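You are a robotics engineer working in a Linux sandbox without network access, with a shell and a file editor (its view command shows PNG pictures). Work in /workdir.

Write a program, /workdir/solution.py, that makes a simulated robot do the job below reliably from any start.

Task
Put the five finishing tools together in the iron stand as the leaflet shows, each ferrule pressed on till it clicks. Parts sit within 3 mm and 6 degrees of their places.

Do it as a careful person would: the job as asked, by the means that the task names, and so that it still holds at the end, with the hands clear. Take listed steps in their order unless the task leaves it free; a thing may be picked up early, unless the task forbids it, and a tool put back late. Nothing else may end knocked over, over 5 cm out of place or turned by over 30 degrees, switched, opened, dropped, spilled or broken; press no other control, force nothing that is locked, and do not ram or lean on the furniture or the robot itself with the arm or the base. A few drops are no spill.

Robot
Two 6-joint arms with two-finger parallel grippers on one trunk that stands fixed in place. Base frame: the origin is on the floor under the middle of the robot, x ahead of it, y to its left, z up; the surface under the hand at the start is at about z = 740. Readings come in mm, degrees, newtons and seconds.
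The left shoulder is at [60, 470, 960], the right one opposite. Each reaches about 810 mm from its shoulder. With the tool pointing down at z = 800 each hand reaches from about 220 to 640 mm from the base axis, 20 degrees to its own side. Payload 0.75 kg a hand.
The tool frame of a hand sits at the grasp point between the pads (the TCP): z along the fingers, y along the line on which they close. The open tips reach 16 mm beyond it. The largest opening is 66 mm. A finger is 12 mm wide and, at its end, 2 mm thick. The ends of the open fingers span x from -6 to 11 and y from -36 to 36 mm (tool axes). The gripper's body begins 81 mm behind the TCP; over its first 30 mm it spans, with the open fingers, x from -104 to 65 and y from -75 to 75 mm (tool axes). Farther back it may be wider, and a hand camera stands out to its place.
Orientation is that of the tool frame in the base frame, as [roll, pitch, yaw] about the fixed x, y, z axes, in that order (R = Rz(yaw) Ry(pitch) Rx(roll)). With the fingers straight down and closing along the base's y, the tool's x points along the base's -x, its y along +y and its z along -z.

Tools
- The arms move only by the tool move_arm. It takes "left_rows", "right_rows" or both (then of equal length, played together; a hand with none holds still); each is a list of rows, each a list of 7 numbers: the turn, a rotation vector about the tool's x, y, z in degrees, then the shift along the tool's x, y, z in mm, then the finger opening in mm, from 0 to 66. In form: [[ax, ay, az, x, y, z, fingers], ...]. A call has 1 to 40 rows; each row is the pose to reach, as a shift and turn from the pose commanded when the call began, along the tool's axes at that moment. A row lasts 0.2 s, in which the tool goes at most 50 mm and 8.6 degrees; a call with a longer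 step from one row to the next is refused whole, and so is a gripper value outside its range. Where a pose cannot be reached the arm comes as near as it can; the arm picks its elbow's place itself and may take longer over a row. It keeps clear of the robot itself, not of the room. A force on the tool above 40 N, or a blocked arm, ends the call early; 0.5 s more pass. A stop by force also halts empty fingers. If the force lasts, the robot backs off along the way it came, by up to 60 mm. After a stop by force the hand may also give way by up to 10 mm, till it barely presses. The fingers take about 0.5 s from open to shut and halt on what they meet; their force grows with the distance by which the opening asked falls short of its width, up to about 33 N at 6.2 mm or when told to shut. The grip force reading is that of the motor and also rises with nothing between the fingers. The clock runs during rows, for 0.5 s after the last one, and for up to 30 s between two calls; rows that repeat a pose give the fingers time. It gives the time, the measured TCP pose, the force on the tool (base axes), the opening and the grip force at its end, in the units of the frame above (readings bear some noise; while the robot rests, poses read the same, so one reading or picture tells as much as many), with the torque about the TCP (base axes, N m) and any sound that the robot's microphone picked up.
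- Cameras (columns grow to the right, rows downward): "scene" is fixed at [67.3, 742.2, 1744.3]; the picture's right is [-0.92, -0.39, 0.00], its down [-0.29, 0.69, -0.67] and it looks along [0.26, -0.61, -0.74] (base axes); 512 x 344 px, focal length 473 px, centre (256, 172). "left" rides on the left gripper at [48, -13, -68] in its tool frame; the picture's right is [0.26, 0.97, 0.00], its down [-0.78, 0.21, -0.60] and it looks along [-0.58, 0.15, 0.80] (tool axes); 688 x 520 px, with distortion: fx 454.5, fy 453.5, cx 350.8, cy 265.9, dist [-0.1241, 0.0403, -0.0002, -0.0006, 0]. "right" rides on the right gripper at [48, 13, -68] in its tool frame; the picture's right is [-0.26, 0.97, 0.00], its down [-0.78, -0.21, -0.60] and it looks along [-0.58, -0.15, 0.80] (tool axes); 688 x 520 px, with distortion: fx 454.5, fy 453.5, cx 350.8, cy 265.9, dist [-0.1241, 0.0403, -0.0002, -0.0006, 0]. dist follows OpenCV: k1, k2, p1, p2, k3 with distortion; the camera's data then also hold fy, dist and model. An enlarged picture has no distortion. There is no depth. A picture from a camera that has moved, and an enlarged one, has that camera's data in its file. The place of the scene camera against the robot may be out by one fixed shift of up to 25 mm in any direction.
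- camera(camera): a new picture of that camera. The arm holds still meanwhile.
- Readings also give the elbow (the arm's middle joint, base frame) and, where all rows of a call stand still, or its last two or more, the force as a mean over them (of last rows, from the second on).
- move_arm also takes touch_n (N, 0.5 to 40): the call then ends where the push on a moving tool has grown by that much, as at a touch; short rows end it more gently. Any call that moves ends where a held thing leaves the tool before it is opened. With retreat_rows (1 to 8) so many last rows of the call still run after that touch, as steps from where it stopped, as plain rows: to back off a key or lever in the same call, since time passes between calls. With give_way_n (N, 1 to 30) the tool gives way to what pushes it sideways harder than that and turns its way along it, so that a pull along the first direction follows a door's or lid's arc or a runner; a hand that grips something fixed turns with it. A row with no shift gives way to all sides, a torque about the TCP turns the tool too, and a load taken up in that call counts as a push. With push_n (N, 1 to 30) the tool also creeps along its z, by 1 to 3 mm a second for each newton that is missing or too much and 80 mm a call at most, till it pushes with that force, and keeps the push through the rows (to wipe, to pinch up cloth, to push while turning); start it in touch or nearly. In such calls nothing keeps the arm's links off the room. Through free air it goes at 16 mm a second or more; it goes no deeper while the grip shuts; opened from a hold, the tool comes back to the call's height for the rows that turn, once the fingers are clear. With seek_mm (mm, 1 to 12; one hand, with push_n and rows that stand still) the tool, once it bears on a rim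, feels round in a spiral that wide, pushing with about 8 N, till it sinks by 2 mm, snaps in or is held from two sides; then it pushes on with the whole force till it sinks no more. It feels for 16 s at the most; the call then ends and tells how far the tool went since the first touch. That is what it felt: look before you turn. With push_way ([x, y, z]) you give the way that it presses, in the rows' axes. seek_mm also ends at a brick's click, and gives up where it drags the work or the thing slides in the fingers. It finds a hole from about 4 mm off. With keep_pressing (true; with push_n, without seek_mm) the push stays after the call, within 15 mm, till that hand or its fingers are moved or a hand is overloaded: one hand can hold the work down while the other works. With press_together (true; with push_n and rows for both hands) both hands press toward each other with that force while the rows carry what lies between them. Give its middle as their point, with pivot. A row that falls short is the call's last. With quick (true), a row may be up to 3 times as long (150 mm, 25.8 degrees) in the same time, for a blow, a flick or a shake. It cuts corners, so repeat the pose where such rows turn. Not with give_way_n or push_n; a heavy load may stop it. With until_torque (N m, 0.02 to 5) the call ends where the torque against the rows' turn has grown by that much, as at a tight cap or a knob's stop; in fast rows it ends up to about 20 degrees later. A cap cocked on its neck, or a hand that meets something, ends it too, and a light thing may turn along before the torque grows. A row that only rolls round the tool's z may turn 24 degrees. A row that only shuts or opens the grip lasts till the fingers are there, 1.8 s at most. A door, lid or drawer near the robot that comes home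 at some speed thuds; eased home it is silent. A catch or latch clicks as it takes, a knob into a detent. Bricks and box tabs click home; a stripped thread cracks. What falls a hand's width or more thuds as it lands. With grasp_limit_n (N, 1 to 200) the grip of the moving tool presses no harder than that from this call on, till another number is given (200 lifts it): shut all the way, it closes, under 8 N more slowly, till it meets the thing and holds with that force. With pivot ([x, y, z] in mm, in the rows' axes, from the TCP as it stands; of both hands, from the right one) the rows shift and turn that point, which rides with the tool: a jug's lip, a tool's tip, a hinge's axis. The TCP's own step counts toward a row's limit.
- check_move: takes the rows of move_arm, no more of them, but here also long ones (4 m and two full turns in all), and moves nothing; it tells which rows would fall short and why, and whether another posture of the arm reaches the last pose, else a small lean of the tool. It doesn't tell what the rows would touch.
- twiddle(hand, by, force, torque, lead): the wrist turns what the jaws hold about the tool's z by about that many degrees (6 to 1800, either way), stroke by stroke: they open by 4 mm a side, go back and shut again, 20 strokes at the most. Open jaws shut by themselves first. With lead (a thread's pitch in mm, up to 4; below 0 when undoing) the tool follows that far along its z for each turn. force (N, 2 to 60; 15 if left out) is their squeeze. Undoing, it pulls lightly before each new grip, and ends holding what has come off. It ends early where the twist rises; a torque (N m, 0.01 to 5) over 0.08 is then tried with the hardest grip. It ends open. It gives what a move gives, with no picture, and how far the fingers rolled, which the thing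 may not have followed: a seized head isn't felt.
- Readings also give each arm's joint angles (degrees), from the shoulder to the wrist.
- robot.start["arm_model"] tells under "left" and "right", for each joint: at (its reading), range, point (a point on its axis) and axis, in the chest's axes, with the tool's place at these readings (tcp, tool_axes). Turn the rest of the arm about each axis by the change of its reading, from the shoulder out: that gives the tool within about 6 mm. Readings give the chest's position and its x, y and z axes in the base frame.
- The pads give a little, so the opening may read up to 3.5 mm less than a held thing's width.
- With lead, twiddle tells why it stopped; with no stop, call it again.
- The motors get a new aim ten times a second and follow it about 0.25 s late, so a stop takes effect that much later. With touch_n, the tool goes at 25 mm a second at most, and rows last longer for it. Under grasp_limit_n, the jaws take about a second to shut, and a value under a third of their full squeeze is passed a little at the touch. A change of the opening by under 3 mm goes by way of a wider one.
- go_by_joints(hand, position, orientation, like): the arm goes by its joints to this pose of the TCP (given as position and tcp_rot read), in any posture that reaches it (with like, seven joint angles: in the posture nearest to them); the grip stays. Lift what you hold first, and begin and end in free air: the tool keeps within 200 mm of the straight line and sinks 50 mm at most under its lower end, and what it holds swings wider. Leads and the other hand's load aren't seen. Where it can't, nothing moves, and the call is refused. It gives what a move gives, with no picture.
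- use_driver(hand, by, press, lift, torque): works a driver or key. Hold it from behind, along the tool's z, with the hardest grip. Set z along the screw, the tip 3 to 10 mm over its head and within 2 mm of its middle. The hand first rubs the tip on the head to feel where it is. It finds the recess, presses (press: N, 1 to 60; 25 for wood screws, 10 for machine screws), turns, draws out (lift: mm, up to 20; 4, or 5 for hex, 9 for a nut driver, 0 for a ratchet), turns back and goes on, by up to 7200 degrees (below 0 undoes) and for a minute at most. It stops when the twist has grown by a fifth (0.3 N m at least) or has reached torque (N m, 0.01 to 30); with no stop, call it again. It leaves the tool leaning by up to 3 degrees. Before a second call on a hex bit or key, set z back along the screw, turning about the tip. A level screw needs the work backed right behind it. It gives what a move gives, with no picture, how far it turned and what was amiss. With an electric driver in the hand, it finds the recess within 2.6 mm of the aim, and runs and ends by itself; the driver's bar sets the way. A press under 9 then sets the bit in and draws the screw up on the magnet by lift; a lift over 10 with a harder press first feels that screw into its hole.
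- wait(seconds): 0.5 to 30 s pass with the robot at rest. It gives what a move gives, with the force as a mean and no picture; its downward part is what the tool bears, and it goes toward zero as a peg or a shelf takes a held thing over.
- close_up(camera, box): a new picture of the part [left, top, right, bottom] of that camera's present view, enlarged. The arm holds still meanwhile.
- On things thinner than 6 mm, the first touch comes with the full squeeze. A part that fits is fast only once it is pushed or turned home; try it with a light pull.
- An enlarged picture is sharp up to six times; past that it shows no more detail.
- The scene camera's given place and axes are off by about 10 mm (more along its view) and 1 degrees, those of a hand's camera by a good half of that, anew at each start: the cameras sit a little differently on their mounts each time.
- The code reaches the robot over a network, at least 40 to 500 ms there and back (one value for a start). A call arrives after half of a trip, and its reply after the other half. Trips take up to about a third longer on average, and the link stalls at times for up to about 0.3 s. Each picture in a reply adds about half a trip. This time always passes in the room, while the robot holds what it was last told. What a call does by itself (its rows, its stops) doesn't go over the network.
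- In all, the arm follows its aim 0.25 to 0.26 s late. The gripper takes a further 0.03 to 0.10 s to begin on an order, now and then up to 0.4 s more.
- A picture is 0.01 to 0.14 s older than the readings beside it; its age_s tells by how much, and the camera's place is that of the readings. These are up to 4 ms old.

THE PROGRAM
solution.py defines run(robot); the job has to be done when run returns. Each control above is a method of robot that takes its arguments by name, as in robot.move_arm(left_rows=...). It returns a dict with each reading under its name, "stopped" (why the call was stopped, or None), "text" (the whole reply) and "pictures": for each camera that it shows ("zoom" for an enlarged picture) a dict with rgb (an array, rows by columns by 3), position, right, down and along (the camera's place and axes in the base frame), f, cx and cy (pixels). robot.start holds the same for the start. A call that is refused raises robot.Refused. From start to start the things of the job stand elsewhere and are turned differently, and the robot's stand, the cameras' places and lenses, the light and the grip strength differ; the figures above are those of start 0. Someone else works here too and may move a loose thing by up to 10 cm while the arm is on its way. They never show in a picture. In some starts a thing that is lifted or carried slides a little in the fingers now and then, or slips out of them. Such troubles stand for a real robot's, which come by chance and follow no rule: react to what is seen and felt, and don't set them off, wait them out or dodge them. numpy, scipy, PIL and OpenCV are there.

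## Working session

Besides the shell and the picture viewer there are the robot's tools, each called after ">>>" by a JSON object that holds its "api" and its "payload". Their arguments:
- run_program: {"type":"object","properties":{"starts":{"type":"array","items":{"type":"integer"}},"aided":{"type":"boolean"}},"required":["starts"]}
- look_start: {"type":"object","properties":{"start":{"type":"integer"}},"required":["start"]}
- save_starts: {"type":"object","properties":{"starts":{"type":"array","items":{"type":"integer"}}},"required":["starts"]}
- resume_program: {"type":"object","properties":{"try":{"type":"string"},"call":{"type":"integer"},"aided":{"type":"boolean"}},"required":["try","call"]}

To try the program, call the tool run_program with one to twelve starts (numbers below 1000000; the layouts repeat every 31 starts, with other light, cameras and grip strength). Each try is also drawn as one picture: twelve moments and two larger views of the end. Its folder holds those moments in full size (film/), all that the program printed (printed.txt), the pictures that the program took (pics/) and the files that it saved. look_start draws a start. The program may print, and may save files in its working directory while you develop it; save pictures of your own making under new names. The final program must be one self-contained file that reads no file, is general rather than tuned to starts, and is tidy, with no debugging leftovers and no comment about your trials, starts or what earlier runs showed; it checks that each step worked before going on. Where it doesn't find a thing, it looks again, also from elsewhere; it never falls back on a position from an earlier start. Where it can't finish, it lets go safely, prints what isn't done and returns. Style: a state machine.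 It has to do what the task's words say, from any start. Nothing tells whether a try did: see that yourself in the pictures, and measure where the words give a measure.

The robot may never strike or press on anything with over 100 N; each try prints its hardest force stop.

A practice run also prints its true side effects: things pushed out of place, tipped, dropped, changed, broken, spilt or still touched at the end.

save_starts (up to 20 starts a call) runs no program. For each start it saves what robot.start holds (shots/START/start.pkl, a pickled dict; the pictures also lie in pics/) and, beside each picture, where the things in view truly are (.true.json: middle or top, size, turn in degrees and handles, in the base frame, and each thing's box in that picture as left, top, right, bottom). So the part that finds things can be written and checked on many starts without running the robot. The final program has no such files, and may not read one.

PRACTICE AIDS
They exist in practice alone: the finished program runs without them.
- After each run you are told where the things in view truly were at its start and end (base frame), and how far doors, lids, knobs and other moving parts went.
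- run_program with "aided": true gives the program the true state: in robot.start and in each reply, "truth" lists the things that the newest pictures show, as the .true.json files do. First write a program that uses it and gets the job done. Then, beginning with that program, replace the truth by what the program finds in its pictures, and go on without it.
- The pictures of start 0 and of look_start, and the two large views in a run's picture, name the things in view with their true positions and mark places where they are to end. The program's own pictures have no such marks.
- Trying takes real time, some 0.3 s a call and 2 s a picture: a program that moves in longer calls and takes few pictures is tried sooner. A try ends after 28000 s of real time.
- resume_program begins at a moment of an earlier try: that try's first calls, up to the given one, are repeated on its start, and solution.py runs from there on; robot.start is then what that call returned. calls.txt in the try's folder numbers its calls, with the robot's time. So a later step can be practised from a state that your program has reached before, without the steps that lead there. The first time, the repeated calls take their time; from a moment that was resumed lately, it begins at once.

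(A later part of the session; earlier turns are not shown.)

```bash
cd /workdir; cat src/a_math.py src/b_shape.py src/c_view.py src/d_arm.py
```

```text
import itertools
from dataclasses import dataclass
from functools import cached_property, lru_cache
from types import SimpleNamespace

import cv2
import numpy as np
from scipy.spatial import ConvexHull
from scipy.spatial.transform import Rotation

DEG = np.pi / 180
UP = np.array([0.0, 0.0, 1.0])
TABLE = 740.0


# ---------------------------------------------------------------------------------------------------------------------
# Rigid motions (4 x 4 matrices, mm and radians)
# ---------------------------------------------------------------------------------------------------------------------

def rot(vector):
    return cv2.Rodrigues(np.asarray(vector, float).reshape(3))[0]


def rotvec(R):
    angle = np.arccos(np.clip((np.trace(R) - 1) / 2, -1, 1))
    if angle > 3.0:
        return cv2.Rodrigues(np.ascontiguousarray(R))[0].ravel()
    return np.array([R[2, 1] - R[1, 2], R[0, 2] - R[2, 0], R[1, 0] - R[0, 1]]) / (2 * np.sinc(angle / np.pi))


def rx(a):
    c, s = np.cos(a), np.sin(a)
    return np.array([[1, 0, 0], [0, c, -s], [0, s, c]])


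def ry(a):
    c, s = np.cos(a), np.sin(a)
    return np.array([[c, 0, s], [0, 1, 0], [-s, 0, c]])


def rz(a):
    c, s = np.cos(a), np.sin(a)
    return np.array([[c, -s, 0], [s, c, 0], [0, 0, 1]])


def pose(R=None, p=(0, 0, 0)):
    T = np.eye(4)
    if R is not None:
        T[:3, :3] = R
    T[:3, 3] = p
    return T


def spin(axis, angle, origin=(0, 0, 0)):
    """Poses at an origin, turned about the x, y or z axis (0, 1, 2) by any array of angles."""
    i, j = (axis + 1) % 3, (axis + 2) % 3
    T = np.zeros((*np.shape(angle), 4, 4)) + pose(None, origin)
    T[..., i, i] = T[..., j, j] = np.cos(angle)
    T[..., j, i] = np.sin(angle)
    T[..., i, j] = -T[..., j, i]
    return T


def inv(T):
    return np.linalg.inv(T)


def apply(T, points):
    """One point or a list of points, moved by one pose or by each of many."""
    points = np.asarray(points, float)
    origin = T[..., :3, 3] if points.ndim == 1 else T[..., None, :3, 3]
    return points @ np.swapaxes(T[..., :3, :3], -1, -2) + origin


def shifted(T, shift):
    return pose(None, shift) @ T


def nudged(T, step):
    """T shifted by step[:3] and turned about its own origin by step[3:], both in the axes of its parent."""
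    return pose(rot(step[3:]) @ T[:3, :3], T[:3, 3] + step[:3])


def gap(A, B):
    """The step that nudges A onto B."""
    return np.r_[B[:3, 3] - A[:3, 3], rotvec(B[:3, :3] @ A[:3, :3].T)]


def norm(v):
    return np.linalg.norm(v, axis=-1)


def unit(v):
    return v / np.maximum(norm(v), 1e-12)[..., None]


def wrap(angle, period=2 * np.pi):
    return (angle + period / 2) % period - period / 2


def heading(v):
    return np.arctan2(v[1], v[0])


def turn_onto(a, b):
    """The least rotation that takes direction a to direction b."""
    axis = np.cross(a, b)
    return rot(unit(axis) * np.arctan2(norm(axis), a @ b))
# ---------------------------------------------------------------------------------------------------------------------
# Shapes: the edges that a camera sees, and convex hulls that hide things and bump into things
# ---------------------------------------------------------------------------------------------------------------------

def circle(radius, count=32):
    a = np.arange(count) * 2 * np.pi / count
    return radius * np.c_[np.cos(a), np.sin(a)]


def rectangle(length, width):
    return np.array([[1, -1], [1, 1], [-1, 1], [-1, -1]]) * [length / 2, width / 2]


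def level(outline, z):
    return np.c_[outline, np.full(len(outline), float(z))]


def hull_planes(points):
    planes = ConvexHull(points).equations
    return planes[np.unique(np.round(planes, 4), axis=0, return_index=True)[1]]


class Shape:
    def __init__(self):
        self.edges = np.zeros((0, 13))      # start, end, the normals of the two faces, 1 for a crease that shows
        self.hulls = []                     # each as its planes
        self.pieces = []                    # the same hulls, as their corners
        self.corners = np.zeros((0, 3))

    def add_edges(self, start, end, face1, face2, crease):
        rows = np.c_[start, end, face1, face2, np.broadcast_to(crease, len(start))]
        for row in rows[norm(end - start) > 1e-6]:
            cuts = np.linspace(row[:3], row[3:6], int(norm(row[3:6] - row[:3]) / 12) + 2)
            self.edges = np.r_[self.edges, np.c_[cuts[:-1], cuts[1:], np.tile(row[6:], (len(cuts) - 1, 1))]]

    def loft(self, rings, creases=()):
        """A skin through level rings of equally many points, with two flat ends."""
        rings = np.array(rings)
        ahead = np.roll(rings, -1, 1)
        faces = unit(np.cross(ahead[1:] - rings[:-1], rings[1:] - ahead[:-1]))
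        ends = [np.tile(UP * c, (rings.shape[1], 1)) for c in (-1, 1)]
        bands = [ends[0], *faces, ends[1]]
        for i, ring in enumerate(rings):
            self.add_edges(ring, ahead[i], bands[i], bands[i + 1], i in creases)
        for i, face in enumerate(faces):
            self.add_edges(rings[i], rings[i + 1], face, np.roll(face, 1, 0), False)
        return self

    def turned(self, profile, creases=()):
        return self.loft([level(circle(r), z) for r, z in profile], creases)

    def rim(self, radius, z, centre=(0, 0), facing=1, wall=1e-3):
        """The rim of a hole in a level face; with a wall, it also shows from within the hole."""
        ring = level(circle(radius) + centre, z)
        face = np.tile(UP * facing, (len(ring), 1))
        self.add_edges(ring, np.roll(ring, -1, 0), face, face * (1 - wall) - level(circle(wall), 0), True)
        return self

    def solid(self, *rings):
        points = np.concatenate(rings)
        self.hulls.append(hull_planes(points))
        self.pieces.append(points)
        self.corners = np.r_[self.corners, points]
        self.middle = (self.corners.min(0) + self.corners.max(0)) / 2
        self.radius = norm(self.corners - self.middle).max()
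        return self

    def turned_solid(self, profile):
        return self.solid(*[level(circle(r, 16), z) for r, z in profile])

    def hides(self, eye, points, grow):
        """Which of the points (shape frame) lie behind or inside the shape, grown by so many mm."""
        hidden = np.zeros(len(points), bool)
        rays = points - eye
        nearest = eye + rays * np.clip(rays @ (self.middle - eye) / (rays ** 2).sum(1), 0, 1)[:, None]
        near = np.flatnonzero(norm(nearest - self.middle) < self.radius + abs(grow))
        for planes in self.hulls if len(near) else ():
            rate = rays[near] @ planes[:, :3].T
            cross = (grow - planes[:, :3] @ eye - planes[:, 3]) / np.where(abs(rate) < 1e-9, 1e-9, rate)
            enter = np.where(rate < 0, cross, 0).max(1)
            leave = np.where(rate >= 0, cross, 1).min(1)
            hidden[near] |= (enter < leave) & (enter < 1) & (leave > 0)
        return hidden

    def distance(self, points):
        """A lower bound of the distance of points (shape frame) from the shape; negative inside."""
        return np.min([(points @ planes[:, :3].T + planes[:, 3]).max(-1) for planes in self.hulls], axis=0)
# ---------------------------------------------------------------------------------------------------------------------
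# Pictures
# ---------------------------------------------------------------------------------------------------------------------

PAINTS = ["other", "table", "red", "green", "blue", "yellow", "white", "wood", "dark"]      # brass counts as yellow
TABLE_TINT = np.array([-0.07, -0.23, 5.05])


def sample(image, pixels, blend=cv2.INTER_LINEAR):
    """The image's values at an array of (column, row) positions."""
    flat = np.ascontiguousarray(pixels, np.float32).reshape(-1, 2)
    count = len(flat)
    grid = np.r_[flat, np.zeros((256 - count % 256, 2), np.float32)].reshape(-1, 256, 2)
    values = cv2.remap(image, grid, None, blend, borderMode=cv2.BORDER_REPLICATE)
    return values.reshape(-1, *image.shape[2:])[:count].reshape(*pixels.shape[:-1], *image.shape[2:])


def edge_field(tone):
    """Each pixel's edge as a vector at twice the angle of its normal, nearly 1 long for a clear edge."""
    gx, gy = (cv2.Sobel(tone, -1, *order, scale=1 / 8) for order in ((1, 0), (0, 1)))
    ones = np.ones((1, 3))
    field = np.dstack([cv2.transform(gx * gx - gy * gy, ones), cv2.transform(2 * gx * gy, ones)])
    return field / (cv2.transform(gx * gx + gy * gy, ones) + 16)[..., None]


def doubled(normals):
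    return np.c_[normals[:, 0] ** 2 - normals[:, 1] ** 2, 2 * normals[:, 0] * normals[:, 1]].astype(np.float32)


def tints(rgb):
    """Each pixel as the logarithms of red over green, of blue over green and of green."""
    logs = np.log(cv2.GaussianBlur(rgb.astype(np.float32), (0, 0), 0.9) + 4)
    return cv2.transform(logs, np.array([[1.0, -1, 0], [0, -1, 1], [0, 1, 0]]))


def table_tint(tint, guess, reach):
    """The table's tint in a picture: the commonest one near a guess."""
    some = tint[::5, ::5].reshape(-1, 3)
    some = some[some[:, 2] > 4]
    for radius in np.geomspace(reach, 0.025, 4):
        near = some[norm((some[:, :2] - guess[:2]) * [1, 0.7]) < radius]
        if len(near) < 400:
            break
        guess = np.median(near, axis=0)
    return guess


def paints(tint):
    """Each pixel's index in PAINTS, from its tint less the table's."""
    a, b, light = np.moveaxis(tint, -1, 0)
    grey = (a > 0.05) & (a < 0.22) & (b > -0.17)
    warm = (a > 0.17) & (a < 0.5)
    rules = {"table": (abs(a) <= 0.05) & (b > -0.14) & (b < 0.055) & (light > -1.1),
             "red": (a > 0.55) & (b < -0.2), "green": (a < -0.2) & (b < -0.25), "blue": (a < -0.12) & (b > 0.25),
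             "yellow": warm & (b < -0.48) & (light > -1.25), "white": grey & (light > -0.5),
             "wood": warm & (b < -0.02) & (light > -0.45), "dark": light < -0.5}
    return np.select(list(rules.values()), [PAINTS.index(name) for name in rules]).astype(np.uint8)


class Picture:
    """An image with its lens. The camera's frame has x to the right, y down and z along the view."""

    def __init__(self, data):
        self.rgb = np.ascontiguousarray(data["rgb"])
        self.size = np.array(self.rgb.shape[1::-1])
        self.focal = np.array([data["f"], data.get("fy", data["f"])])
        self.centre = np.array([data["cx"], data["cy"]]) - 0.5
        self.dist = np.array(data.get("dist", np.zeros(5)), float)
        u, _, v = np.linalg.svd(np.c_[data["right"], data["down"], data["along"]])
        self.given = pose(u @ v, data["position"])
        self.data = data

    @cached_property
    def tone(self):
        return np.sqrt(cv2.GaussianBlur(self.rgb.astype(np.float32), (0, 0), 0.7) + 6) * 16

    @cached_property
    def half(self):
        lens = {key: self.data[key] / 2 for key in ("f", "fy", "cx", "cy") if key in self.data}
        return Picture({**self.data, **lens, "rgb": cv2.resize(self.rgb, None, None, 0.5, 0.5, cv2.INTER_AREA)})

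    def halved(self, times):
        return self.half.halved(times - 1) if times else self

    def project(self, points):
        flat = points[..., :2] / np.maximum(points[..., 2:], 1.0)
        x, y = flat[..., 0], flat[..., 1]
        k1, k2, p1, p2, _ = self.dist
        r2 = x * x + y * y
        gain = 1 + k1 * r2 + k2 * r2 * r2
        bent = np.stack([x * gain + 2 * p1 * x * y + p2 * (r2 + 2 * x * x),
                         y * gain + 2 * p2 * x * y + p1 * (r2 + 2 * y * y)], -1)
        return bent * self.focal + self.centre

    def rays(self, pixels):
        pixels = np.asarray(pixels, float)
        rays = np.concatenate([(pixels - self.centre) / self.focal, np.ones((*pixels.shape[:-1], 1))], -1)
        for _ in range(6):
            rays[..., :2] += (pixels - self.project(rays)) / self.focal
        return unit(rays)

    def inside(self, pixels, border=3):
        return ((pixels > border) & (pixels < self.size - 1 - border)).all(-1)

    def outline(self, shape, T, spacing, exact=True):
        """Points on the edges that show of a shape at pose T (camera frame): (shape frame), pixels, pixel normals."""
        eye = inv(T)[:3, 3]
        e = shape.edges
        facing1, facing2 = (((eye - e[:, :3]) * e[:, k:k + 3]).sum(1) > 0 for k in (6, 9))
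        e = e[(facing1 != facing2) | (facing1 & (e[:, 12] > 0))]
        a, b = apply(T, e[:, :3]), apply(T, e[:, 3:6])
        ua, ub = self.project(a), self.project(b)
        length = norm(ub - ua) * (np.minimum(a[:, 2], b[:, 2]) > 15) * (self.inside(ua, -60) | self.inside(ub, -60))
        ends = np.cumsum(length)
        total = length.sum()
        marks = np.arange(spacing / 2, total, max(spacing, total / 260))
        i = np.searchsorted(ends, marks)
        points = e[i, 3:6] + ((ends[i] - marks) / length[i])[:, None] * (e[i, :3] - e[i, 3:6])
        pixels = self.project(apply(T, points))
        normals = unit(ub[i] - ua[i])[:, ::-1] * [1, -1]
        outward = self.project(apply(T, points + 0.2 * (e[i, 6:9] + e[i, 9:12]))) - pixels
        normals *= np.where((outward * normals).sum(1) < 0, -1, 1)[:, None]
        keep = self.inside(pixels)
        if exact:
            keep &= ~shape.hides(eye, points, -0.25)
        return points[keep], pixels[keep], normals[keep]

    def edge_profile(self, pixels, normals, reach):
        """How strongly the colour changes at each whole step from -reach to reach along the normals."""
        steps = np.arange(-reach - 1, reach + 2)[None, :, None] * normals[:, None]
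        along = normals[:, None, ::-1] * [1, -1]
        line = sum(sample(self.tone, pixels[:, None] + steps + k * along) for k in (-1.2, 0, 1.2)) / 3
        return norm(line[:, 2:] - line[:, :-2]) / 2

    def edge_candidates(self, pixels, normals, reach, count=4):
        """The strongest edges near each pixel: their offsets along the normal, and their strengths."""
        s = self.edge_profile(pixels, normals, reach)
        left, mid, right = s[:, :-2], s[:, 1:-1], s[:, 2:]
        peaks = np.where((mid > left) & (mid >= right), mid, 0)
        offsets = np.arange(1 - reach, reach) + 0.5 * (right - left) / np.maximum(2 * mid - left - right, 1e-3)
        best = np.argsort(-peaks, 1)[:, :count]
        return np.take_along_axis(offsets, best, 1), np.take_along_axis(peaks, best, 1)
# ---------------------------------------------------------------------------------------------------------------------
# The arms: waist, shoulder, elbow, forearm roll, wrist and tool roll
# ---------------------------------------------------------------------------------------------------------------------

SHOULDERS = {"left": (60, 470, 960), "right": (60, -470, 960)}
UPPER_ARM, FOREARM, HAND = (59.55, 0, 300), 300.0, 199.73
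JOINTS = [(2, (0, 0, 0)), (1, (0, 0, 0)), (1, UPPER_ARM), (2, (0, 0, FOREARM)), (1, (0, 0, 0)), (2, (0, 0, HAND))]
LOWEST = np.array([-130, -70, 20, -173, 6, -173]) * DEG
HIGHEST = np.array([130, 71, 160, 173, 123, 173]) * DEG
PLAY = np.array([0.3, 0.75, 0.42, 0.15, 0.17, 0.25]) * DEG          # how far friction lets each joint trail its aim
SCATTER = np.array([0.08, 0.12, 0.25, 0.08, 0.05, 0.1]) * DEG       # how much more a joint misses when it is driven
SAG = np.array([[0, 0, 0], [1.0, 0.5, 0.2], [0, 0.7, 0.15], [0, 0, 2.3], [0, 0, 0.7], [0, 0, 0]]) * DEG
OPEN = 66.0


def links(base, q):
    frames = [base]
    for k, (axis, origin) in enumerate(JOINTS):
        frames.append(frames[-1] @ spin(axis, q[..., k], origin))
    return frames[1:]


def joints_for(base, T):
    """The joint angles that put the tool at one pose or at each of many; NaN where that is too far."""
    T = inv(base) @ T
    wrist = T[..., :3, 3] - HAND * T[..., :3, 2]
    upper, crank = norm(UPPER_ARM), np.arctan2(UPPER_ARM[0], UPPER_ARM[2])
    cosine = (norm(wrist) ** 2 - upper ** 2 - FOREARM ** 2) / (2 * upper * FOREARM)
    bend = np.arccos(np.where(abs(cosine) <= 1, cosine, np.nan))
    waist = np.arctan2(wrist[..., 1], wrist[..., 0])
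    lean = np.arctan2(norm(wrist[..., :2]), wrist[..., 2])
    lean = lean - np.arctan2(FOREARM * np.sin(bend), upper + FOREARM * cosine)
    M = spin(1, -lean - bend) @ spin(2, -waist) @ T
    return np.stack([waist, lean - crank, bend + crank, np.arctan2(M[..., 1, 2], M[..., 0, 2]),
                     np.arccos(np.clip(M[..., 2, 2], -1, 1)), np.arctan2(M[..., 2, 1], -M[..., 2, 0])], -1)


def within_limits(q, margin=0.0):
    return ((q > LOWEST + margin) & (q < HIGHEST - margin)).all(-1)


def jacobian(frames):
    """How each joint nudges the tool."""
    axes = np.array([frame[:3, axis] for frame, (axis, _) in zip(frames, JOINTS)])
    levers = np.array([frames[-1][:3, 3] - frame[:3, 3] for frame in frames])
    return np.c_[np.cross(axes, levers), axes].T


def sag(q):
    """How far gravity pulls each joint off its aim."""
    frames = links(np.eye(4), q)
    spans = np.diff([frames[k][..., :3, 3] for k in (1, 2, 3, 5)], axis=0) / FOREARM
    axes = np.stack([frame[..., :3, axis] for frame, (axis, _) in zip(frames, JOINTS)])
    return np.einsum("js,j...x,s...x->...j", SAG, axes, np.cross(UP, spans))


class Arm:
    """Drives one arm to joint readings. A joint trails its aim by its sag, by its play and by a rest that is learnt."""

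    def __init__(self, robot, side):
        self.robot, self.side = robot, side
        self.base = pose(None, SHOULDERS[side])
        self.signs = np.array([-1, 1, 1, -1, 1, -1] if side == "left" else [1] * 6)
        self.aim = None                     # the commanded tool pose
        self.way = np.zeros(6)              # which way each joint was last driven
        self.trim = np.zeros(6)
        self.opening = OPEN
        self.clicks = 0
        self.read(robot.start)

    def read(self, reply):
        value = lambda name: np.array(reply[f"{self.side}_{name}"], float)
        coarse = np.delete(value("joint angles"), 2) * self.signs * DEG
        frames = links(self.base, coarse)
        tool = pose(Rotation.from_euler("xyz", value("tcp_rot") * DEG).as_matrix(), value("position"))
        weights = np.repeat([1 / 0.06, 1 / (0.06 * DEG)], 3)
        A = np.r_[jacobian(frames) * weights[:, None], np.eye(6) / (0.03 * DEG)]
        self.q = coarse + np.linalg.lstsq(A, np.r_[gap(frames[-1], tool) * weights, np.zeros(6)], rcond=None)[0]
        self.width = float(value("grip_width"))
        self.clicks += any(sound in reply["text"] for sound in ("snap", "click"))

    def aim_for(self, q, way):
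        return links(self.base, q - sag(q) - self.trim + PLAY * way)[-1]

    def jump(self, q):
        """Goes by the robot's own joint move, after which the commanded pose is known."""
        aim = self.aim_for(q, 0)
        like = np.insert(q * self.signs / DEG, 2, 0)
        angles = Rotation.from_matrix(aim[:3, :3]).as_euler("xyz", degrees=True)
        self.read(self.robot.go_by_joints(hand=self.side, position=aim[:3, 3].tolist(), orientation=angles.tolist(),
                                          like=like.tolist()))
        self.aim = aim

    def send(self, aims, opening=None):
        """Commands tool poses, one a row. Tells whether all of them ran."""
        self.opening = self.opening if opening is None else float(opening)
        rows = [[*(rotvec(T[:3, :3]) / DEG), *T[:3, 3], self.opening] for T in inv(self.aim) @ np.array(aims)]
        reply = self.robot.move_arm(**{f"{self.side}_rows": np.round(rows, 4).tolist()})
        self.aim = aims[-1]
        self.read(reply)
        return not reply["stopped"]

    def follow(self, legs, pace=32.0):
        """Runs along legs, each a list of joint waypoints, at most so many mm a row and slower at each leg's ends."""
        aims, before = [], self.q
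        for leg in legs:
            path = np.r_[[before], leg]
            fine = np.concatenate([np.linspace(a, b, 8, endpoint=False) for a, b in zip(path, path[1:])] + [path[-1:]])
            tools = links(self.base, fine)[-1]
            strides = [max(norm(s[:3]), 260 * norm(s[3:]), 1e-6) for s in map(gap, tools, tools[1:])]
            marks = np.r_[0, np.cumsum(strides)]
            count = int(marks[-1] / pace) + 1
            speeds = np.ones(1) if marks[-1] < pace / 3 else np.r_[0.3, 0.7, np.ones(count - 1), 0.6, 0.2]
            for q in np.array([np.interp(np.cumsum(speeds) / speeds.sum() * marks[-1], marks, c) for c in fine.T]).T:
                self.way = np.where(abs(q - before) > 0.02 * DEG, np.sign(q - before), self.way)
                aims.append(self.aim_for(q, self.way))
                before = q
        aims = spaced(self.aim, aims) + aims[-1:]
        done = all(self.send(aims[k:k + 40]) for k in range(0, len(aims), 40))
        self.learn(before, 0.5 * done)
        return done

    def nudge(self, change, free=True):
        """Turns some joints a little; the others are aimed at the middle of their play, where they stay put."""
        goal = self.q + change
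        self.way = np.sign(change)
        done = self.send(spaced(self.aim, [self.aim_for(goal, self.way)]))
        self.learn(goal, 0.25 * (done and free))
        return done

    def learn(self, goal, share):
        self.trim = np.clip(self.trim + share * (self.q - goal), -1.0 * DEG, 1.0 * DEG)

    def set_fingers(self, opening):
        """Moves the fingers while the arm rests in the middle of its play."""
        return self.nudge(np.zeros(6), False) and self.send([self.aim] * 2, opening)

    def regain(self, shift):
        """After a stop the commanded pose is not known: gets clear by a shift (tool axes) and commands it anew."""
        self.read(self.robot.move_arm(**{f"{self.side}_rows": [[0, 0, 0, *map(float, shift), self.opening]] * 2}))
        self.jump(self.q)


def cheapest_change(J, error):
    """The joint change that best removes a weighted error, counting the scatter of each joint that is driven."""
    options = []
    for chosen in itertools.product((0, 1), repeat=6):
        A = J * chosen
        change = np.linalg.solve(A.T @ A + np.eye(6) / (3 * DEG) ** 2, A.T @ error) * chosen
        options.append((norm(error - A @ change) ** 2 + ((A * SCATTER) ** 2).sum(), change))
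    return min(options[1:], key=lambda option: option[0])[1]


def spaced(start, aims):
    """The aims, with more between them where a row would be too long."""
    result = []
    for a, b in zip([start, *aims], aims):
        step = gap(a, b)
        count = int(max(norm(step[:3]) / 48, norm(step[3:]) / (8.3 * DEG))) + 1
        result += [nudged(a, step * k / count) for k in range(1, count + 1)]
    return result
```

```bash
cd /workdir; cat src/e_models.py src/f_belief.py
```

```text
# ---------------------------------------------------------------------------------------------------------------------
# The things. A part's frame has z along its axis, from its lower end as it sits in the stand.
# ---------------------------------------------------------------------------------------------------------------------

TOOLS = [("red", "star"), ("yellow", "ring"), ("green", "bar"), ("blue", "cross"), ("white", "triangle")]
SOCKETS = [-100.0, -50.0, 0.0, 50.0, 100.0]     # along the stand's x, from the label, which is on its -y side
LABEL = np.array([(x, -24, z) for x in range(-115, -80, 4) for z in (12, 14, 19, 24, 26)], float)
STAND_HEIGHT, SOCKET_DEPTH = 34.0, 24.0
HANDLE_LENGTH, TENON_LENGTH, TANG_LENGTH = 90.0, 13.4, 20.0
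PINCH = np.array([3.8, 0.0, 12.5])              # where the finger tips bear on a part (tool frame)
HEADINGS = np.arange(60) * 6 * DEG


def polygon(radius, count, first=90):
    return circle(radius, count) @ rz(first * DEG)[:2, :2].T


def stand_shape():
    rings = [level(rectangle(250, 48), 2.8), level(rectangle(250, 48), 33.2), level(rectangle(248.4, 46.4), 34)]
    shape = Shape().loft(rings, creases=(1,))
    for x in SOCKETS:
        shape.rim(12.4, 32.8, centre=(x, 0))
    return shape.solid(rings[0], level(rectangle(250, 48), 32.5))


def handle_shape():
    shoulder = HANDLE_LENGTH - TENON_LENGTH
    body = [(10.9, 0), (11.8, 0.8), (11.8, 52), (11.3, 60), (10.25, 67), (9.9, 71), (9.9, shoulder)]
    tenon = [(7.5, shoulder), (7.5, HANDLE_LENGTH)]
    shape = Shape().turned(body + tenon, creases=(7,)).rim(3.37, HANDLE_LENGTH)
    return shape.turned_solid(body).turned_solid(tenon)


def ferrule_shape():
    shape = Shape().turned([(9.84, 0), (9.84, 13.5)], creases=(0, 1))
    shape.rim(7.73, 13.5, wall=1).rim(7.73, 0, facing=-1, wall=1)
    for k in range(12):
        shape.solid(*[level(circle(r, 12)[[k - 1, k]], z) for r in (8.0, 9.9) for z in (0, 13.5)])
    return shape


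def head_shape(motif, plate, bore=None):
    tang = [(1.1, 0.25), (2.1, 0.85), (2.7, 1.8), (2.95, 2.95), (2.95, TANG_LENGTH)]
    shank = [(6.5, TANG_LENGTH), (6.5, 38.1)]
    root = polygon(6.5, len(plate), heading(plate[0] + plate[1]) / DEG - 180 / len(plate))
    flare = [level(root, 38.1), level(plate, 45), level(plate, 48)]
    face = [level(motif, 48), level(motif, 51.1)]
    shape = Shape().turned(tang + shank, creases=(4, 5, 6)).loft(flare, creases=(2,)).loft(face, creases=(0, 1))
    if bore:
        shape.rim(bore, 51.1)
    shape.turned_solid(tang).turned_solid(shank).solid(*flare)
    for ends in zip(motif, np.roll(motif, 1, 0)) if len(motif) in (10, 12) else [motif]:
        shape.solid(*[level(np.r_[ends, [[0, 0]]], z) for z in (48, 51.1)])
    return shape


def blunted(outline, cut):
    ends = [outline + cut * unit(np.roll(outline, way, 0) - outline) for way in (1, -1)]
    return np.stack(ends, 1).reshape(-1, 2)


def star_outline(outer, inner):
    return np.stack([polygon(outer, 5), polygon(inner, 5, 126)], 1).reshape(-1, 2)


def cross_outline(length, width):
    arm = np.array([[length, -width], [length, width], [width, width]])
    return np.concatenate([arm @ rz(k * np.pi / 2)[:2, :2].T for k in range(4)])


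def finger_rings(side):
    sections = [(-19.4, 18.76, 5.0, 24.5, -35), (-1.08, 8.77, -0.11, 1.74, 15.82)]
    return [level(np.array([[x1, y0], [x1, y1], [x0, y1], [x0, y0]])[::side] * [1, side], z)
            for x0, x1, y0, y1, z in sections]


@lru_cache(64)
def finger_shape(opening):
    """Both fingers, as far as the hand's camera sees them."""
    shape = Shape()
    for side in (1, -1):
        rings = [ring + [0, side * opening / 2, 0] for ring in finger_rings(side)]
        root = level(rectangle(54, 25) + [2, side * (opening / 2 + 18.5)], -44)
        shape.loft(rings).solid(*rings).solid(rings[0], root, root - 14 * UP)
    shape.edges = shape.edges[shape.edges[:, [2, 5]].min(1) > -22]
    return shape


def finger_points():
    """Points on the +y finger of the shut gripper, each with the room that it needs."""
    base, tip = finger_rings(1)
    points = []
    for z in (15.8, 12, 8, 3, -3, -10, -18, -26, -35, -46, -60):
        a, b, c, d = tip + (base - tip) * (15.82 - max(z, -46)) / 50.82
        ring = np.r_[[a, d], np.linspace(b, c, 3 + int((16 - z) / 24))]
        points.append(np.c_[ring[:, :2], np.full(len(ring), z), np.full(len(ring), 0.05 * (16 - z))])
    return np.concatenate(points)


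FINGER = finger_points()
GRIPPER = np.array([(x, y, -89, 16) for x in (-7, 9) for y in range(-65, 66, 13)]
                   + [(x, y, z, 17) for x, z in ((-100, -122), (-87, -116), (-73, -110)) for y in (-13, 0, 13)]
                   + [(26, 0, -94, 16), (42, 0, -90, 17), (56, 14, -82, 19), (56, -14, -82, 19), (-12, 0, -118, 34),
                      (-48, 0, -115, 23), (-90, 0, -135, 28), (0, 0, -152, 45), (0, 0, -200, 48)], float)


def gripper_balls(opening):
    finger = FINGER + [0, opening / 2, 0, 0]
    return np.r_[finger, finger * [1, -1, 1, 1], GRIPPER]


def resting(shape, R):
    """The pose of a shape that is turned by R and rests on the table, with its middle over the origin."""
    middle = R @ shape.middle
    return pose(R, [-middle[0], -middle[1], TABLE - (shape.corners @ R[2]).min()])


def lying(shape, roll, balance):
    """How a shape comes to rest on its side, given the height of its centre of mass."""
    options = [resting(shape, ry(tilt * DEG) @ rz(roll * DEG)) for tilt in range(70, 91)]
    return min(options, key=lambda T: apply(T, [0, 0, balance])[2])


def tolerance(aside, height, tilt, turn):
    return np.array([aside, aside, height, tilt * DEG, tilt * DEG, turn * DEG])


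@dataclass(eq=False)
class Kind:
    name: str
    shape: Shape
    rests: list = ()                # the poses in which it rests on the table, the usual one first
    fold: int = 1                   # how many turns about its axis look alike; 0 for all


@dataclass(eq=False, kw_only=True)
class Part(Kind):
    grip: float                     # the height at which the fingers take it
    width: float                    # its width there
    grip_tolerance: np.ndarray
    lean_range: np.ndarray          # the angles between the fingers and its axis at which it can be held
    leans: np.ndarray               # those at which it can be fitted
    seat: float                     # the height of its place on its bearer
    depth: float                    # how deep the two engage
    safe_depth: float               # from which depth on it may be let go
    capture: float                  # how far off the middle it still goes in

    def __post_init__(self):
        self.natural_lean = np.arccos(self.rests[0][2, 2])
        self.most_askew = 0.6 if self.natural_lean else 0.35
        self.grasps = self.grasp(*np.meshgrid(self.leans, [0, np.pi], HEADINGS, indexing="ij"))

    def grasp(self, lean, roll, around):
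        """Tool poses in the part's frame. Rolled by 0 the camera is below the fingers, by pi above them."""
        tools = spin(2, around) @ spin(1, np.pi - lean) @ spin(2, roll) @ pose(None, -PINCH)
        tools[..., 2, 3] += self.grip - np.clip(self.leans[0] - lean, 0, 0.3) * 17      # steep ones shun a flare
        return tools


def head_kind(name, fold, rolls, *outlines):
    shape = head_shape(*outlines)
    return Part(name, shape, [lying(shape, roll, 34) for roll in rolls] + [resting(shape, ry(np.pi))], fold,
                grip=29, width=13, grip_tolerance=tolerance(1.1, 0.8, 2.2, 3),
                lean_range=np.array([42, 140]) * DEG, leans=np.arange(63, 92, 7) * DEG,
                seat=HANDLE_LENGTH - TANG_LENGTH, depth=TANG_LENGTH, safe_depth=12, capture=1.3)


def round_kind(name, shape, **details):
    return Part(name, shape, [resting(shape, np.eye(3)), resting(shape, ry(np.pi / 2))], 0, **details)


STAND = Kind("stand", stand_shape(), [pose(None, (0, 0, TABLE))])
HANDLE = round_kind("handle", handle_shape(), grip=56, width=23.5, grip_tolerance=tolerance(1.6, 2, 3, 4),
                    lean_range=np.array([0, 84]) * DEG, leans=np.arange(0, 81, 8) * DEG,
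                    seat=STAND_HEIGHT - SOCKET_DEPTH, depth=SOCKET_DEPTH, safe_depth=14, capture=2.4)
FERRULE = round_kind("ferrule", ferrule_shape(), grip=8.5, width=19.7, grip_tolerance=tolerance(1.1, 1, 2.2, 5),
                     lean_range=np.array([0, 74]) * DEG, leans=np.arange(0, 71, 7) * DEG,
                     seat=HANDLE_LENGTH - TENON_LENGTH, depth=TENON_LENGTH, safe_depth=4, capture=0.75)
HEADS = {kind.name: kind for kind in (
    head_kind("star", 5, [90], star_outline(13, 5.55), blunted(polygon(14.4, 5), 0.7)),
    head_kind("ring", 0, [0], circle(11.7), circle(12.5), 7.0),
    head_kind("bar", 2, [90], rectangle(30, 6.2), rectangle(32, 7.4)),
    head_kind("cross", 4, [0, 45], cross_outline(12, 3), np.delete(cross_outline(13, 3.7), [2, 5, 8, 11], 0)),
    head_kind("triangle", 3, [90], polygon(13.5, 3), blunted(polygon(15.2, 3), 0.8)))}
# ---------------------------------------------------------------------------------------------------------------------
# The belief: where hands, cameras and things truly are, kept in one Kalman filter
# ---------------------------------------------------------------------------------------------------------------------

def spread(shift, turn):
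    """The covariance of a nudge, from its standard deviations in mm and in degrees."""
    return np.diag(np.r_[np.broadcast_to(shift, 3), np.broadcast_to(turn, 3) * DEG] ** 2)


def transport(lever):
    """Turns a nudge about one point into the same nudge about the point that lies so far off."""
    A = np.eye(6)
    A[:3, 3:] = np.cross(lever, np.eye(3))
    return A


def in_axes(R):
    return np.kron(np.eye(2), R)


class Belief:
    def __init__(self):
        self.P = np.zeros((0, 0))
        self.members = []

    def add(self, member, covariance):
        member.block = slice(len(self.P), len(self.P) + len(covariance))
        self.P = np.pad(self.P, (0, len(covariance)))
        self.P[member.block, member.block] = covariance
        self.members.append(member)

    def remove(self, member):
        self.P = np.delete(np.delete(self.P, member.block, 0), member.block, 1)
        self.members.remove(member)
        start = 0
        for other in self.members:
            other.block = slice(start, start + other.block.stop - other.block.start)
            start = other.block.stop

    def loosen(self, member, covariance):
        self.P[member.block, member.block] += covariance

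    def reset(self, member, covariance):
        self.P[member.block] = self.P[:, member.block] = 0
        self.loosen(member, covariance)

    def rows(self, member, J):
        H = np.zeros((len(J), len(self.P)))
        H[:, member.block] = J if member in self.members else 0
        return H

    def update(self, observe, information):
        """An iterated Kalman step. observe() gives what is still unexplained, and its Jacobian."""
        done = np.zeros(len(self.P))
        for _ in range(3):
            rest, H = observe()
            gain = self.P @ H.T @ np.linalg.solve(information @ H @ self.P @ H.T + np.eye(len(H)), information)
            step = gain @ (rest + H @ done) - done
            done += step
            for member in self.members:
                member.correct(step[member.block])
        self.P -= gain @ H @ self.P
        self.P = (self.P + self.P.T) / 2


class Hand(Arm):
    """An arm with the errors of its readings: joint offsets, local drift, flex, its base and its camera's mount."""

    DRIFT = np.array([0.03, 0.04, 0.05, 0.08, 0.08, 0.08]) * DEG
    DOUBT = np.r_[np.array([1, 1, 1, 3, 3, 3.5]) * DEG, DRIFT, [0.25] * 6, 5, 5, 1.5, 0.6 * DEG, 0.6 * DEG, 0,
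                  [6] * 3, [0.6 * DEG] * 3]

    def __init__(self, robot, side, belief):
        super().__init__(robot, side)
        self.belief = belief
        self.offsets, self.drift, self.flex = np.zeros((3, 6))
        self.origin = self.base
        self.lens = Picture(robot.start["pictures"][side])
        self.mount = inv(links(self.base, self.q)[-1]) @ self.lens.given
        self.seen_at = self.q
        self.table_tint = None      # as its camera shows it
        self.finger_views = 0
        self.load = None
        belief.add(self, np.diag(self.DOUBT ** 2))

    @property
    def slipped(self):
        return bool(self.load) and self.width < 3

    def correct(self, step):
        self.offsets, self.drift = self.offsets + step[:6], self.drift + step[6:12]
        self.flex = self.flex + step[12:18]
        self.origin, self.mount = nudged(self.origin, step[18:24]), nudged(self.mount, step[24:])

    def frames(self, q):
        return links(self.origin, q + self.offsets + self.drift + self.flex * sag(q))

    def tool(self, q=None):
        return self.frames(self.q if q is None else q)[-1]

    def joints(self, T):
        """The readings at which the tool truly has a pose."""
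        q = joints_for(self.origin, T) - self.offsets - self.drift
        return q - self.flex * sag(q)

    def tool_rows(self, point):
        """How the errors nudge the tool about a point."""
        J = self.motion(point)
        return self.belief.rows(self, np.c_[J, J, J * sag(self.q), transport(point - self.origin[:3, 3]), J * 0])

    def motion(self, point):
        """How each joint nudges the tool about a point."""
        frames = self.frames(self.q)
        return transport(point - frames[-1][:3, 3]) @ jacobian(frames)

    def camera(self):
        return self.tool() @ self.mount

    def camera_rows(self, point):
        J = transport(point - self.camera()[:3, 3]) @ in_axes(self.tool()[:3, :3])
        return self.tool_rows(point) + self.belief.rows(self, np.c_[np.zeros((6, 24)), J])

    def note_view(self):
        """The drift holds only near the posture in which it was seen."""
        keep = 0.98 * np.exp(-norm(self.q - self.seen_at) / (25 * DEG))
        self.seen_at, self.drift = self.q, self.drift * keep
        rows = slice(self.block.start + 6, self.block.start + 12)
        self.belief.P[rows] *= keep
        self.belief.P[:, rows] *= keep
        fresh = self.DOUBT ** 2 * 0.006 ** 2 * (1 - keep)
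        fresh[6:12] = self.DRIFT ** 2 * (1 - keep ** 2)
        self.belief.loosen(self, np.diag(fresh))


class Thing:
    """Something on the table, in the stand or, with a holder, in a hand. Its pose is then in the tool's frame."""

    def __init__(self, kind, T, colour=None):
        self.kind, self.local, self.colour = kind, T, colour
        self.hits = self.misses = 0         # how often pictures showed it, and how often they have not since
        self.likeness = {}                  # the evidence for each motif of a head, or each colour of a handle
        self.close_looks = self.relays = self.troubles = 0
        self.clicked = False
        self.holder = None
        self.fitted = False
        self.block = slice(0, 0)            # its place in the belief

    @property
    def name(self):
        return f"{self.colour or ''} {self.kind.name}".strip()

    @property
    def certain(self):
        return self.hits > 1 and (self.close_looks > 0 or self.kind.name not in HEADS)

    @property
    def loose(self):
        return not (self.holder or self.fitted or self.kind is STAND)

    @property
    def pose(self):
        return self.holder.tool() @ self.local if self.holder else self.local

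    @property
    def middle(self):
        return apply(self.pose, self.kind.shape.middle)

    @property
    def freedom(self):
        """The covariance of how it may give by about a mm."""
        if self.holder:
            lever = transport(self.local[:3, 3] - PINCH)
            return lever @ spread((1, 0.3, 1), (1.5, 3.5, 1.5)) @ lever.T
        if self.fitted:
            return spread((0.3, 0.3, 0.25), (0.15, 0.15, 3))
        if self.kind is STAND:
            return spread((1, 1, 0.005), (0.002, 0.002, 0.5))
        if abs(self.local[2, 2]) > 0.97:
            return spread((1, 1, 0.01), (0.02, 0.02, 4))
        return spread((1, 1, 0.3), (1.5, 1.5, 2.5))

    def correct(self, step):
        axis = self.local[:3, 2]
        idle = axis * (axis @ step[3:]) * (self.kind.fold == 0)       # a round thing's spin cannot be seen
        self.local = nudged(self.local, step - np.r_[0, 0, 0, idle])

    def rows(self, belief):
        """How the errors nudge it."""
        if not self.holder:
            return belief.rows(self, np.eye(6))
        return self.holder.tool_rows(self.pose[:3, 3]) + belief.rows(self, in_axes(self.holder.tool()[:3, :3]))
```

```bash
cd /workdir; cat src/g_fit.py
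```

```text
# ---------------------------------------------------------------------------------------------------------------------
# Laying shapes onto pictures
# ---------------------------------------------------------------------------------------------------------------------

class Shot:
    """A picture from a hand's camera, with the things that may show in it."""

    def __init__(self, hand, data, things):
        self.hand, self.q, self.things = hand, hand.q, things
        self.picture = Picture(data)
        self.fingers = Thing(Kind("fingers", finger_shape(round(hand.width, 1))), np.eye(4))
        self.fingers.holder = hand
        self.fields, self.fits = {}, {}
        tint = tints(self.picture.rgb)
        first = hand.table_tint is None
        hand.table_tint = table_tint(tint, TABLE_TINT if first else hand.table_tint, 0.1 if first else 0.035)
        self.paints = paints(tint - hand.table_tint.astype(np.float32))

    def settle(self):
        """Takes the camera and the things from the belief as it now is."""
        self.camera = self.hand.camera()
        self.eye, self.to_camera = self.camera[:3, 3], inv(self.camera)
        self.poses = {thing: thing.pose for thing in [self.fingers, *self.things]}

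    def shed(self):
        """Frees the memory that only fitting needs."""
        self.picture, self.fields = Picture(self.picture.data), {}
        return self

    def pixels(self, points):
        return self.picture.project(apply(self.to_camera, points))

    def in_view(self, points):
        local = apply(self.to_camera, points)
        return (local[..., 2] > 0.6 * norm(local)) & self.picture.inside(self.picture.project(local))

    def may_show(self, thing):
        middle, radius = apply(self.to_camera @ self.poses[thing], thing.kind.shape.middle), thing.kind.shape.radius
        border = -(radius + 15) * self.picture.focal[0] / max(middle[2] - radius, 1)
        return middle[2] + radius > 0.6 * norm(middle) and self.picture.inside(self.picture.project(middle), border)

    def plainly_shows(self, thing):
        corners = apply(thing.pose, thing.kind.shape.corners)
        return self.in_view(corners).all() and self.hidden(corners, self.screens(thing, thing.pose)).mean() < 0.25

    def painted(self, *names):
        return np.isin(self.paints, [PAINTS.index(name) for name in names])

    def shares(self, pixels):
        """How much of each paint there is at some pixels."""
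        counts = np.bincount(sample(self.paints, pixels, cv2.INTER_NEAREST), minlength=len(PAINTS))
        return dict(zip(PAINTS, counts / max(len(pixels), 1)))

    def on_level(self, pixels, height):
        """Where the rays through pixels meet a level at a height over the table."""
        rays = self.picture.rays(pixels) @ self.camera[:3, :3].T
        return self.eye + rays * (TABLE + height - self.eye[2]) / np.minimum(rays[..., 2:], -0.05)

    def scale(self, point):
        """Pixels to the mm."""
        return self.picture.focal[0] / max(apply(self.to_camera, point)[2], 40)

    def screens(self, thing, T):
        """The others that may hide some of a thing at a pose."""
        def cone(shape, place):
            sight = apply(place, shape.middle) - self.eye
            return unit(sight), np.arcsin(min((shape.radius + 4) / norm(sight), 1)) * 1.1

        axis, angle = cone(thing.kind.shape, T)
        cones = {other: cone(other.kind.shape, place) for other, place in self.poses.items() if other is not thing}
        return [other for other, (way, width) in cones.items() if way @ axis > np.cos(min(angle + width, np.pi))]

    def hidden(self, points, screens):
        hidden = np.zeros(len(points), bool)
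        for other in screens:
            into = inv(self.poses[other])
            grow = 0.7 if other is self.fingers else 0.3
            hidden |= other.kind.shape.hides(apply(into, self.eye), apply(into, points), grow)
        return hidden

    def outline(self, shape, T, screens, level=0):
        """The edge points of a shape that show: in the base frame, in the picture, and their normals there."""
        points, pixels, normals = self.picture.halved(level).outline(shape, self.to_camera @ T, 3)
        points = apply(T, points)
        shown = ~self.hidden(points, screens)
        return points[shown], pixels[shown], normals[shown]

    def silhouette(self, thing, grow=0):
        """A mask of the picture where a thing is."""
        mask = np.zeros(self.picture.rgb.shape[:2], np.uint8)
        for piece in [thing.kind.shape.corners] if thing.kind is FERRULE else thing.kind.shape.pieces:
            corners = apply(self.to_camera @ thing.pose, piece)
            if len(corners) == 8:
                corners = np.concatenate([np.linspace(corners, other, 7) for other in corners]).reshape(-1, 3)
            corners = corners[corners[:, 2] > 0.55 * norm(corners)]
            if len(corners) > 2:
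                hull = cv2.convexHull(np.round(self.picture.project(corners)).astype(np.int32))
                cv2.fillConvexPoly(mask, hull, 1)
                cv2.polylines(mask, [hull], True, 1, 2 * grow + 1)
        return mask.view(bool)

    def field(self, level):
        if level not in self.fields:
            self.fields[level] = cv2.GaussianBlur(edge_field(self.picture.halved(level).tone), (0, 0), 0.9)
        return self.fields[level]

    def motion(self, T, points, normals, level=0):
        """How far nudges of a thing at T move its points along directions in the picture."""
        local = apply(self.to_camera, points)
        picture = self.picture.halved(level)
        gradient = np.c_[normals, -(normals * local[:, :2]).sum(1) / local[:, 2]] * picture.focal[0] / local[:, 2:]
        gradient *= 1 + 2 * picture.dist[0] * (local[:, :2] ** 2).sum(1, keepdims=True) / local[:, 2:] ** 2 * 0.7
        gradient = gradient @ self.camera[:3, :3].T
        return np.c_[gradient, np.cross(points - T[:3, 3], gradient)]

    def roughly(self, shape, T):
        """How well a shape lies on the picture's edges, at the best of some shifts by a few mm."""
        level = int(np.clip(np.log2(self.scale(T[:3, 3]) / 0.65), 0, 3))
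        _, pixels, normals = self.picture.halved(level).outline(shape, self.to_camera @ T, 2.5, exact=False)
        shifts = np.array(list(itertools.product(range(-4, 5), repeat=2)))
        field = sample(self.field(level), pixels + shifts[:, None])
        return (field * doubled(normals)).sum((1, 2)).max() / (len(pixels) + 8)

    def misfit(self, shape, T, instead=None):
        """The share of a shape's area in which the picture shows brass beyond it or no brass in it."""
        thing = Thing(Kind("trial", shape), T)
        own = self.silhouette(thing)
        near = cv2.dilate(own.view(np.uint8), np.ones((int(7 * self.scale(T[:3, 3])),) * 2)).view(bool)
        for other in set(self.screens(thing, T)) - {instead}:
            near &= ~self.silhouette(other, 1)
        wrong = np.where(own, self.painted("table"), self.painted("yellow")) & near
        return cv2.erode(wrong.view(np.uint8), np.ones((2, 2))).sum() / max((own & near).sum(), 1)

    def search(self, kind, T, doubt, screens, count):
        """The few likeliest poses near T, by trying all shifts of a few bent outlines; and the picture level used."""
        shape = kind.shape
        points, pixels, normals = self.outline(shape, T, screens)
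        if len(points) < 10:
            return [], 0
        moves = np.stack([self.motion(T, points, normals * 0 + way) for way in np.eye(2)], 1)
        shift = moves.mean(0)
        blur = shift @ doubt @ shift.T
        root = np.linalg.cholesky(doubt)
        _, sizes, modes = np.linalg.svd(np.einsum("px,pxn->pn", normals, moves - shift) @ root, full_matrices=False)
        sizes /= np.sqrt(len(points))
        wide = np.sqrt(np.linalg.eigvalsh(blur)[-1])
        coarsest = np.log2(self.scale(points.mean(0)) * min(shape.radius, 22) / 14)
        level = int(np.clip(min(np.log2(max(wide / 4, sizes[0])), coarsest), 0, 3))
        if max(wide, sizes[0]) < 1.2 * 2 ** level:
            return [T], level

        reach = int(min(3 * wide / 2 ** level, 90)) + 2
        field = np.pad(self.field(level), ((reach, reach), (reach, reach), (0, 0)))
        offsets = np.stack(np.meshgrid(*[np.arange(-reach, reach + 1)] * 2), -1) * 2 ** level
        penalty = 0.008 * (offsets @ np.linalg.inv(blur + np.eye(2)) * offsets).sum(-1)
        some = slice(None, None, len(points) // 90 + 1)
        local, ways = apply(inv(T), points[some]), doubled(normals[some])
        steps = [min(int(size / 2 ** level / 1.1), most) for size, most in zip(sizes, (6, 2, 1))]
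        picture, found = self.picture.halved(level), []
        for amounts in itertools.product(*[np.arange(-k, k + 1) * 2.6 / (k + 0.5) for k in steps]):
            if norm(amounts) < 2.7:
                bend = root @ (np.array(amounts) @ modes[:3])
                bent = nudged(T, bend - doubt @ shift.T @ np.linalg.solve(blur, shift @ bend))
                spots = picture.project(apply(self.to_camera @ bent, local))
                score = -penalty - 0.008 * norm(amounts) ** 2
                for (x, y), way in zip(np.clip(np.round(spots), 0, picture.size - 1).astype(int), ways / len(ways)):
                    score += field[y:y + 2 * reach + 1, x:x + 2 * reach + 1] @ way
                offset = offsets.reshape(-1, 2)[score.argmax()]
                sight = spots.mean(0) + [[0, 0], offset / 2 ** level]
                swing = pose(turn_onto(*picture.rays(sight)))
                found.append((score.max(), self.camera @ swing @ self.to_camera @ bent))
        return [place for _, place in sorted(found, key=lambda option: -option[0])[:count]], level

    def fit(self, thing, doubt, count=1, pinned=False, instead=None):
        """The best fit of a thing within a doubt about its pose, or None where too little of it would show.
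        Pinned, its place in the picture is about right even though the camera's is in doubt."""
        kind, T = thing.kind, thing.pose
        screens = lambda place: [other for other in self.screens(thing, place) if other is not instead]
        sight = unit(thing.middle - self.eye)
        across = np.c_[np.linalg.svd(sight[None])[2][1:], np.zeros((2, 3))] @ transport(thing.middle - T[:3, 3])
        if pinned:
            doubt = np.linalg.inv(np.linalg.inv(doubt) + across.T @ across / 3.5 ** 2)
        starts, level = self.search(kind, T, doubt, screens(T), count)
        fits = [Fit(self, kind, T, doubt, start, screens(start), level) for start in starts]
        return max((fit for fit in fits if fit.count), key=lambda fit: fit.agreement, default=None)


class Fit:
    """A shape laid onto a picture's edges: its pose, how well the edges agree with it and what they tell."""

    def __init__(self, shot, kind, expected, doubt, T, screens, coarse):
        self.kind, self.expected, self.count, self.agreement = kind, expected, 0, 0.0
        scale = shot.scale(apply(T, kind.shape.middle))
        prior = np.linalg.inv(doubt)
        finer = [(level, blur) for level in range(coarse, -1, -1) for blur in (1.3, 0.9)]
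        for level, blur in [(coarse, 2.6), (coarse, 1.8), *finer]:
            blur += 0.05 * scale / 2 ** level
            points, pixels, normals = shot.outline(kind.shape, T, screens, level)
            if len(points) < 8:
                return
            offsets, strengths = shot.picture.halved(level).edge_candidates(pixels, normals, int(2.5 * blur) + 2)
            best = (np.log(strengths + 1e-3) - offsets ** 2 / (4 * blur ** 2)).argmax(1)
            rest, strength = offsets[np.arange(len(best)), best], strengths[np.arange(len(best)), best]
            weights = np.clip((strength - 1.3) / 3, 0, 1) / (1 + (rest / blur) ** 2 / 2) ** 2
            J = np.c_[shot.motion(T, points, normals, level), np.ones(len(points))]     # last: all edges seem fatter
            if kind.fold == 0:
                J[:, 3:6] -= np.outer(J[:, 3:6] @ T[:3, 2], T[:3, 2])
            weighted = J.T * weights * min(1, 60 / len(points)) / (0.5 * blur) ** 2
            H, g = weighted @ J, weighted @ rest
            share = H[:6, 6] / (H[6, 6] + 1 / 0.35 ** 2)
            H, g = H[:6, :6] - np.outer(share, H[6, :6]), g[:6] - share * g[6]
            step = np.linalg.solve(H + prior, g + prior @ gap(T, expected))
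            T = nudged(T, step)
        self.pose, self.count, self.agreement = T, len(points), weights.mean()
        self.shown = len(points) / len(shot.outline(kind.shape, T, [])[0].tolist() or [0])
        self.whole = self.shown * shot.in_view(apply(T, kind.shape.corners)).mean()
        self.shares = shot.shares(pixels - normals * max(1.2 * scale, 2))
        self.seen = shot.to_camera @ T
        self.beyond = np.linalg.solve(H + 1e-3 * prior, g - H @ step)       # what the edges alone would add
        floor = spread(0.02 + 3e-4 * norm(T[:3, 3] - shot.eye), 0.05)
        self.information = np.linalg.solve(np.eye(6) + H @ floor, H)

    @property
    def telling(self):
        """Whether enough of the shape would show to judge by."""
        return self.count >= 25 and self.shown >= 0.2

    @property
    def good(self):
        return self.telling and self.agreement > (0.5 if self.shown > 0.4 else 0.6)

    def observer(self, hand, thing):
        def observe():
            T = thing.pose
            return gap(T, hand.camera() @ self.seen) + self.beyond, relative_rows(hand, thing)
        return observe

    def surprise(self, hand, thing, slack=0.0):
        """The squared distance of the fit from the belief, in standard deviations."""
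        rest, H = self.observer(hand, thing)()
        doubt = H @ hand.belief.P @ H.T + slack
        return rest @ np.linalg.solve(np.eye(6) + self.information @ doubt, self.information @ rest)


def relative_rows(hand, thing):
    """How the errors nudge a thing as seen from a hand's camera."""
    return thing.rows(hand.belief) - hand.camera_rows(thing.pose[:3, 3])


def relative_doubt(hand, thing):
    H = relative_rows(hand, thing)
    return H @ hand.belief.P @ H.T


def slack_of(thing):
    """A thing's freedom in the base's axes."""
    A = in_axes(thing.holder.tool()[:3, :3]) if thing.holder else np.eye(6)
    return A @ thing.freedom @ A.T
```

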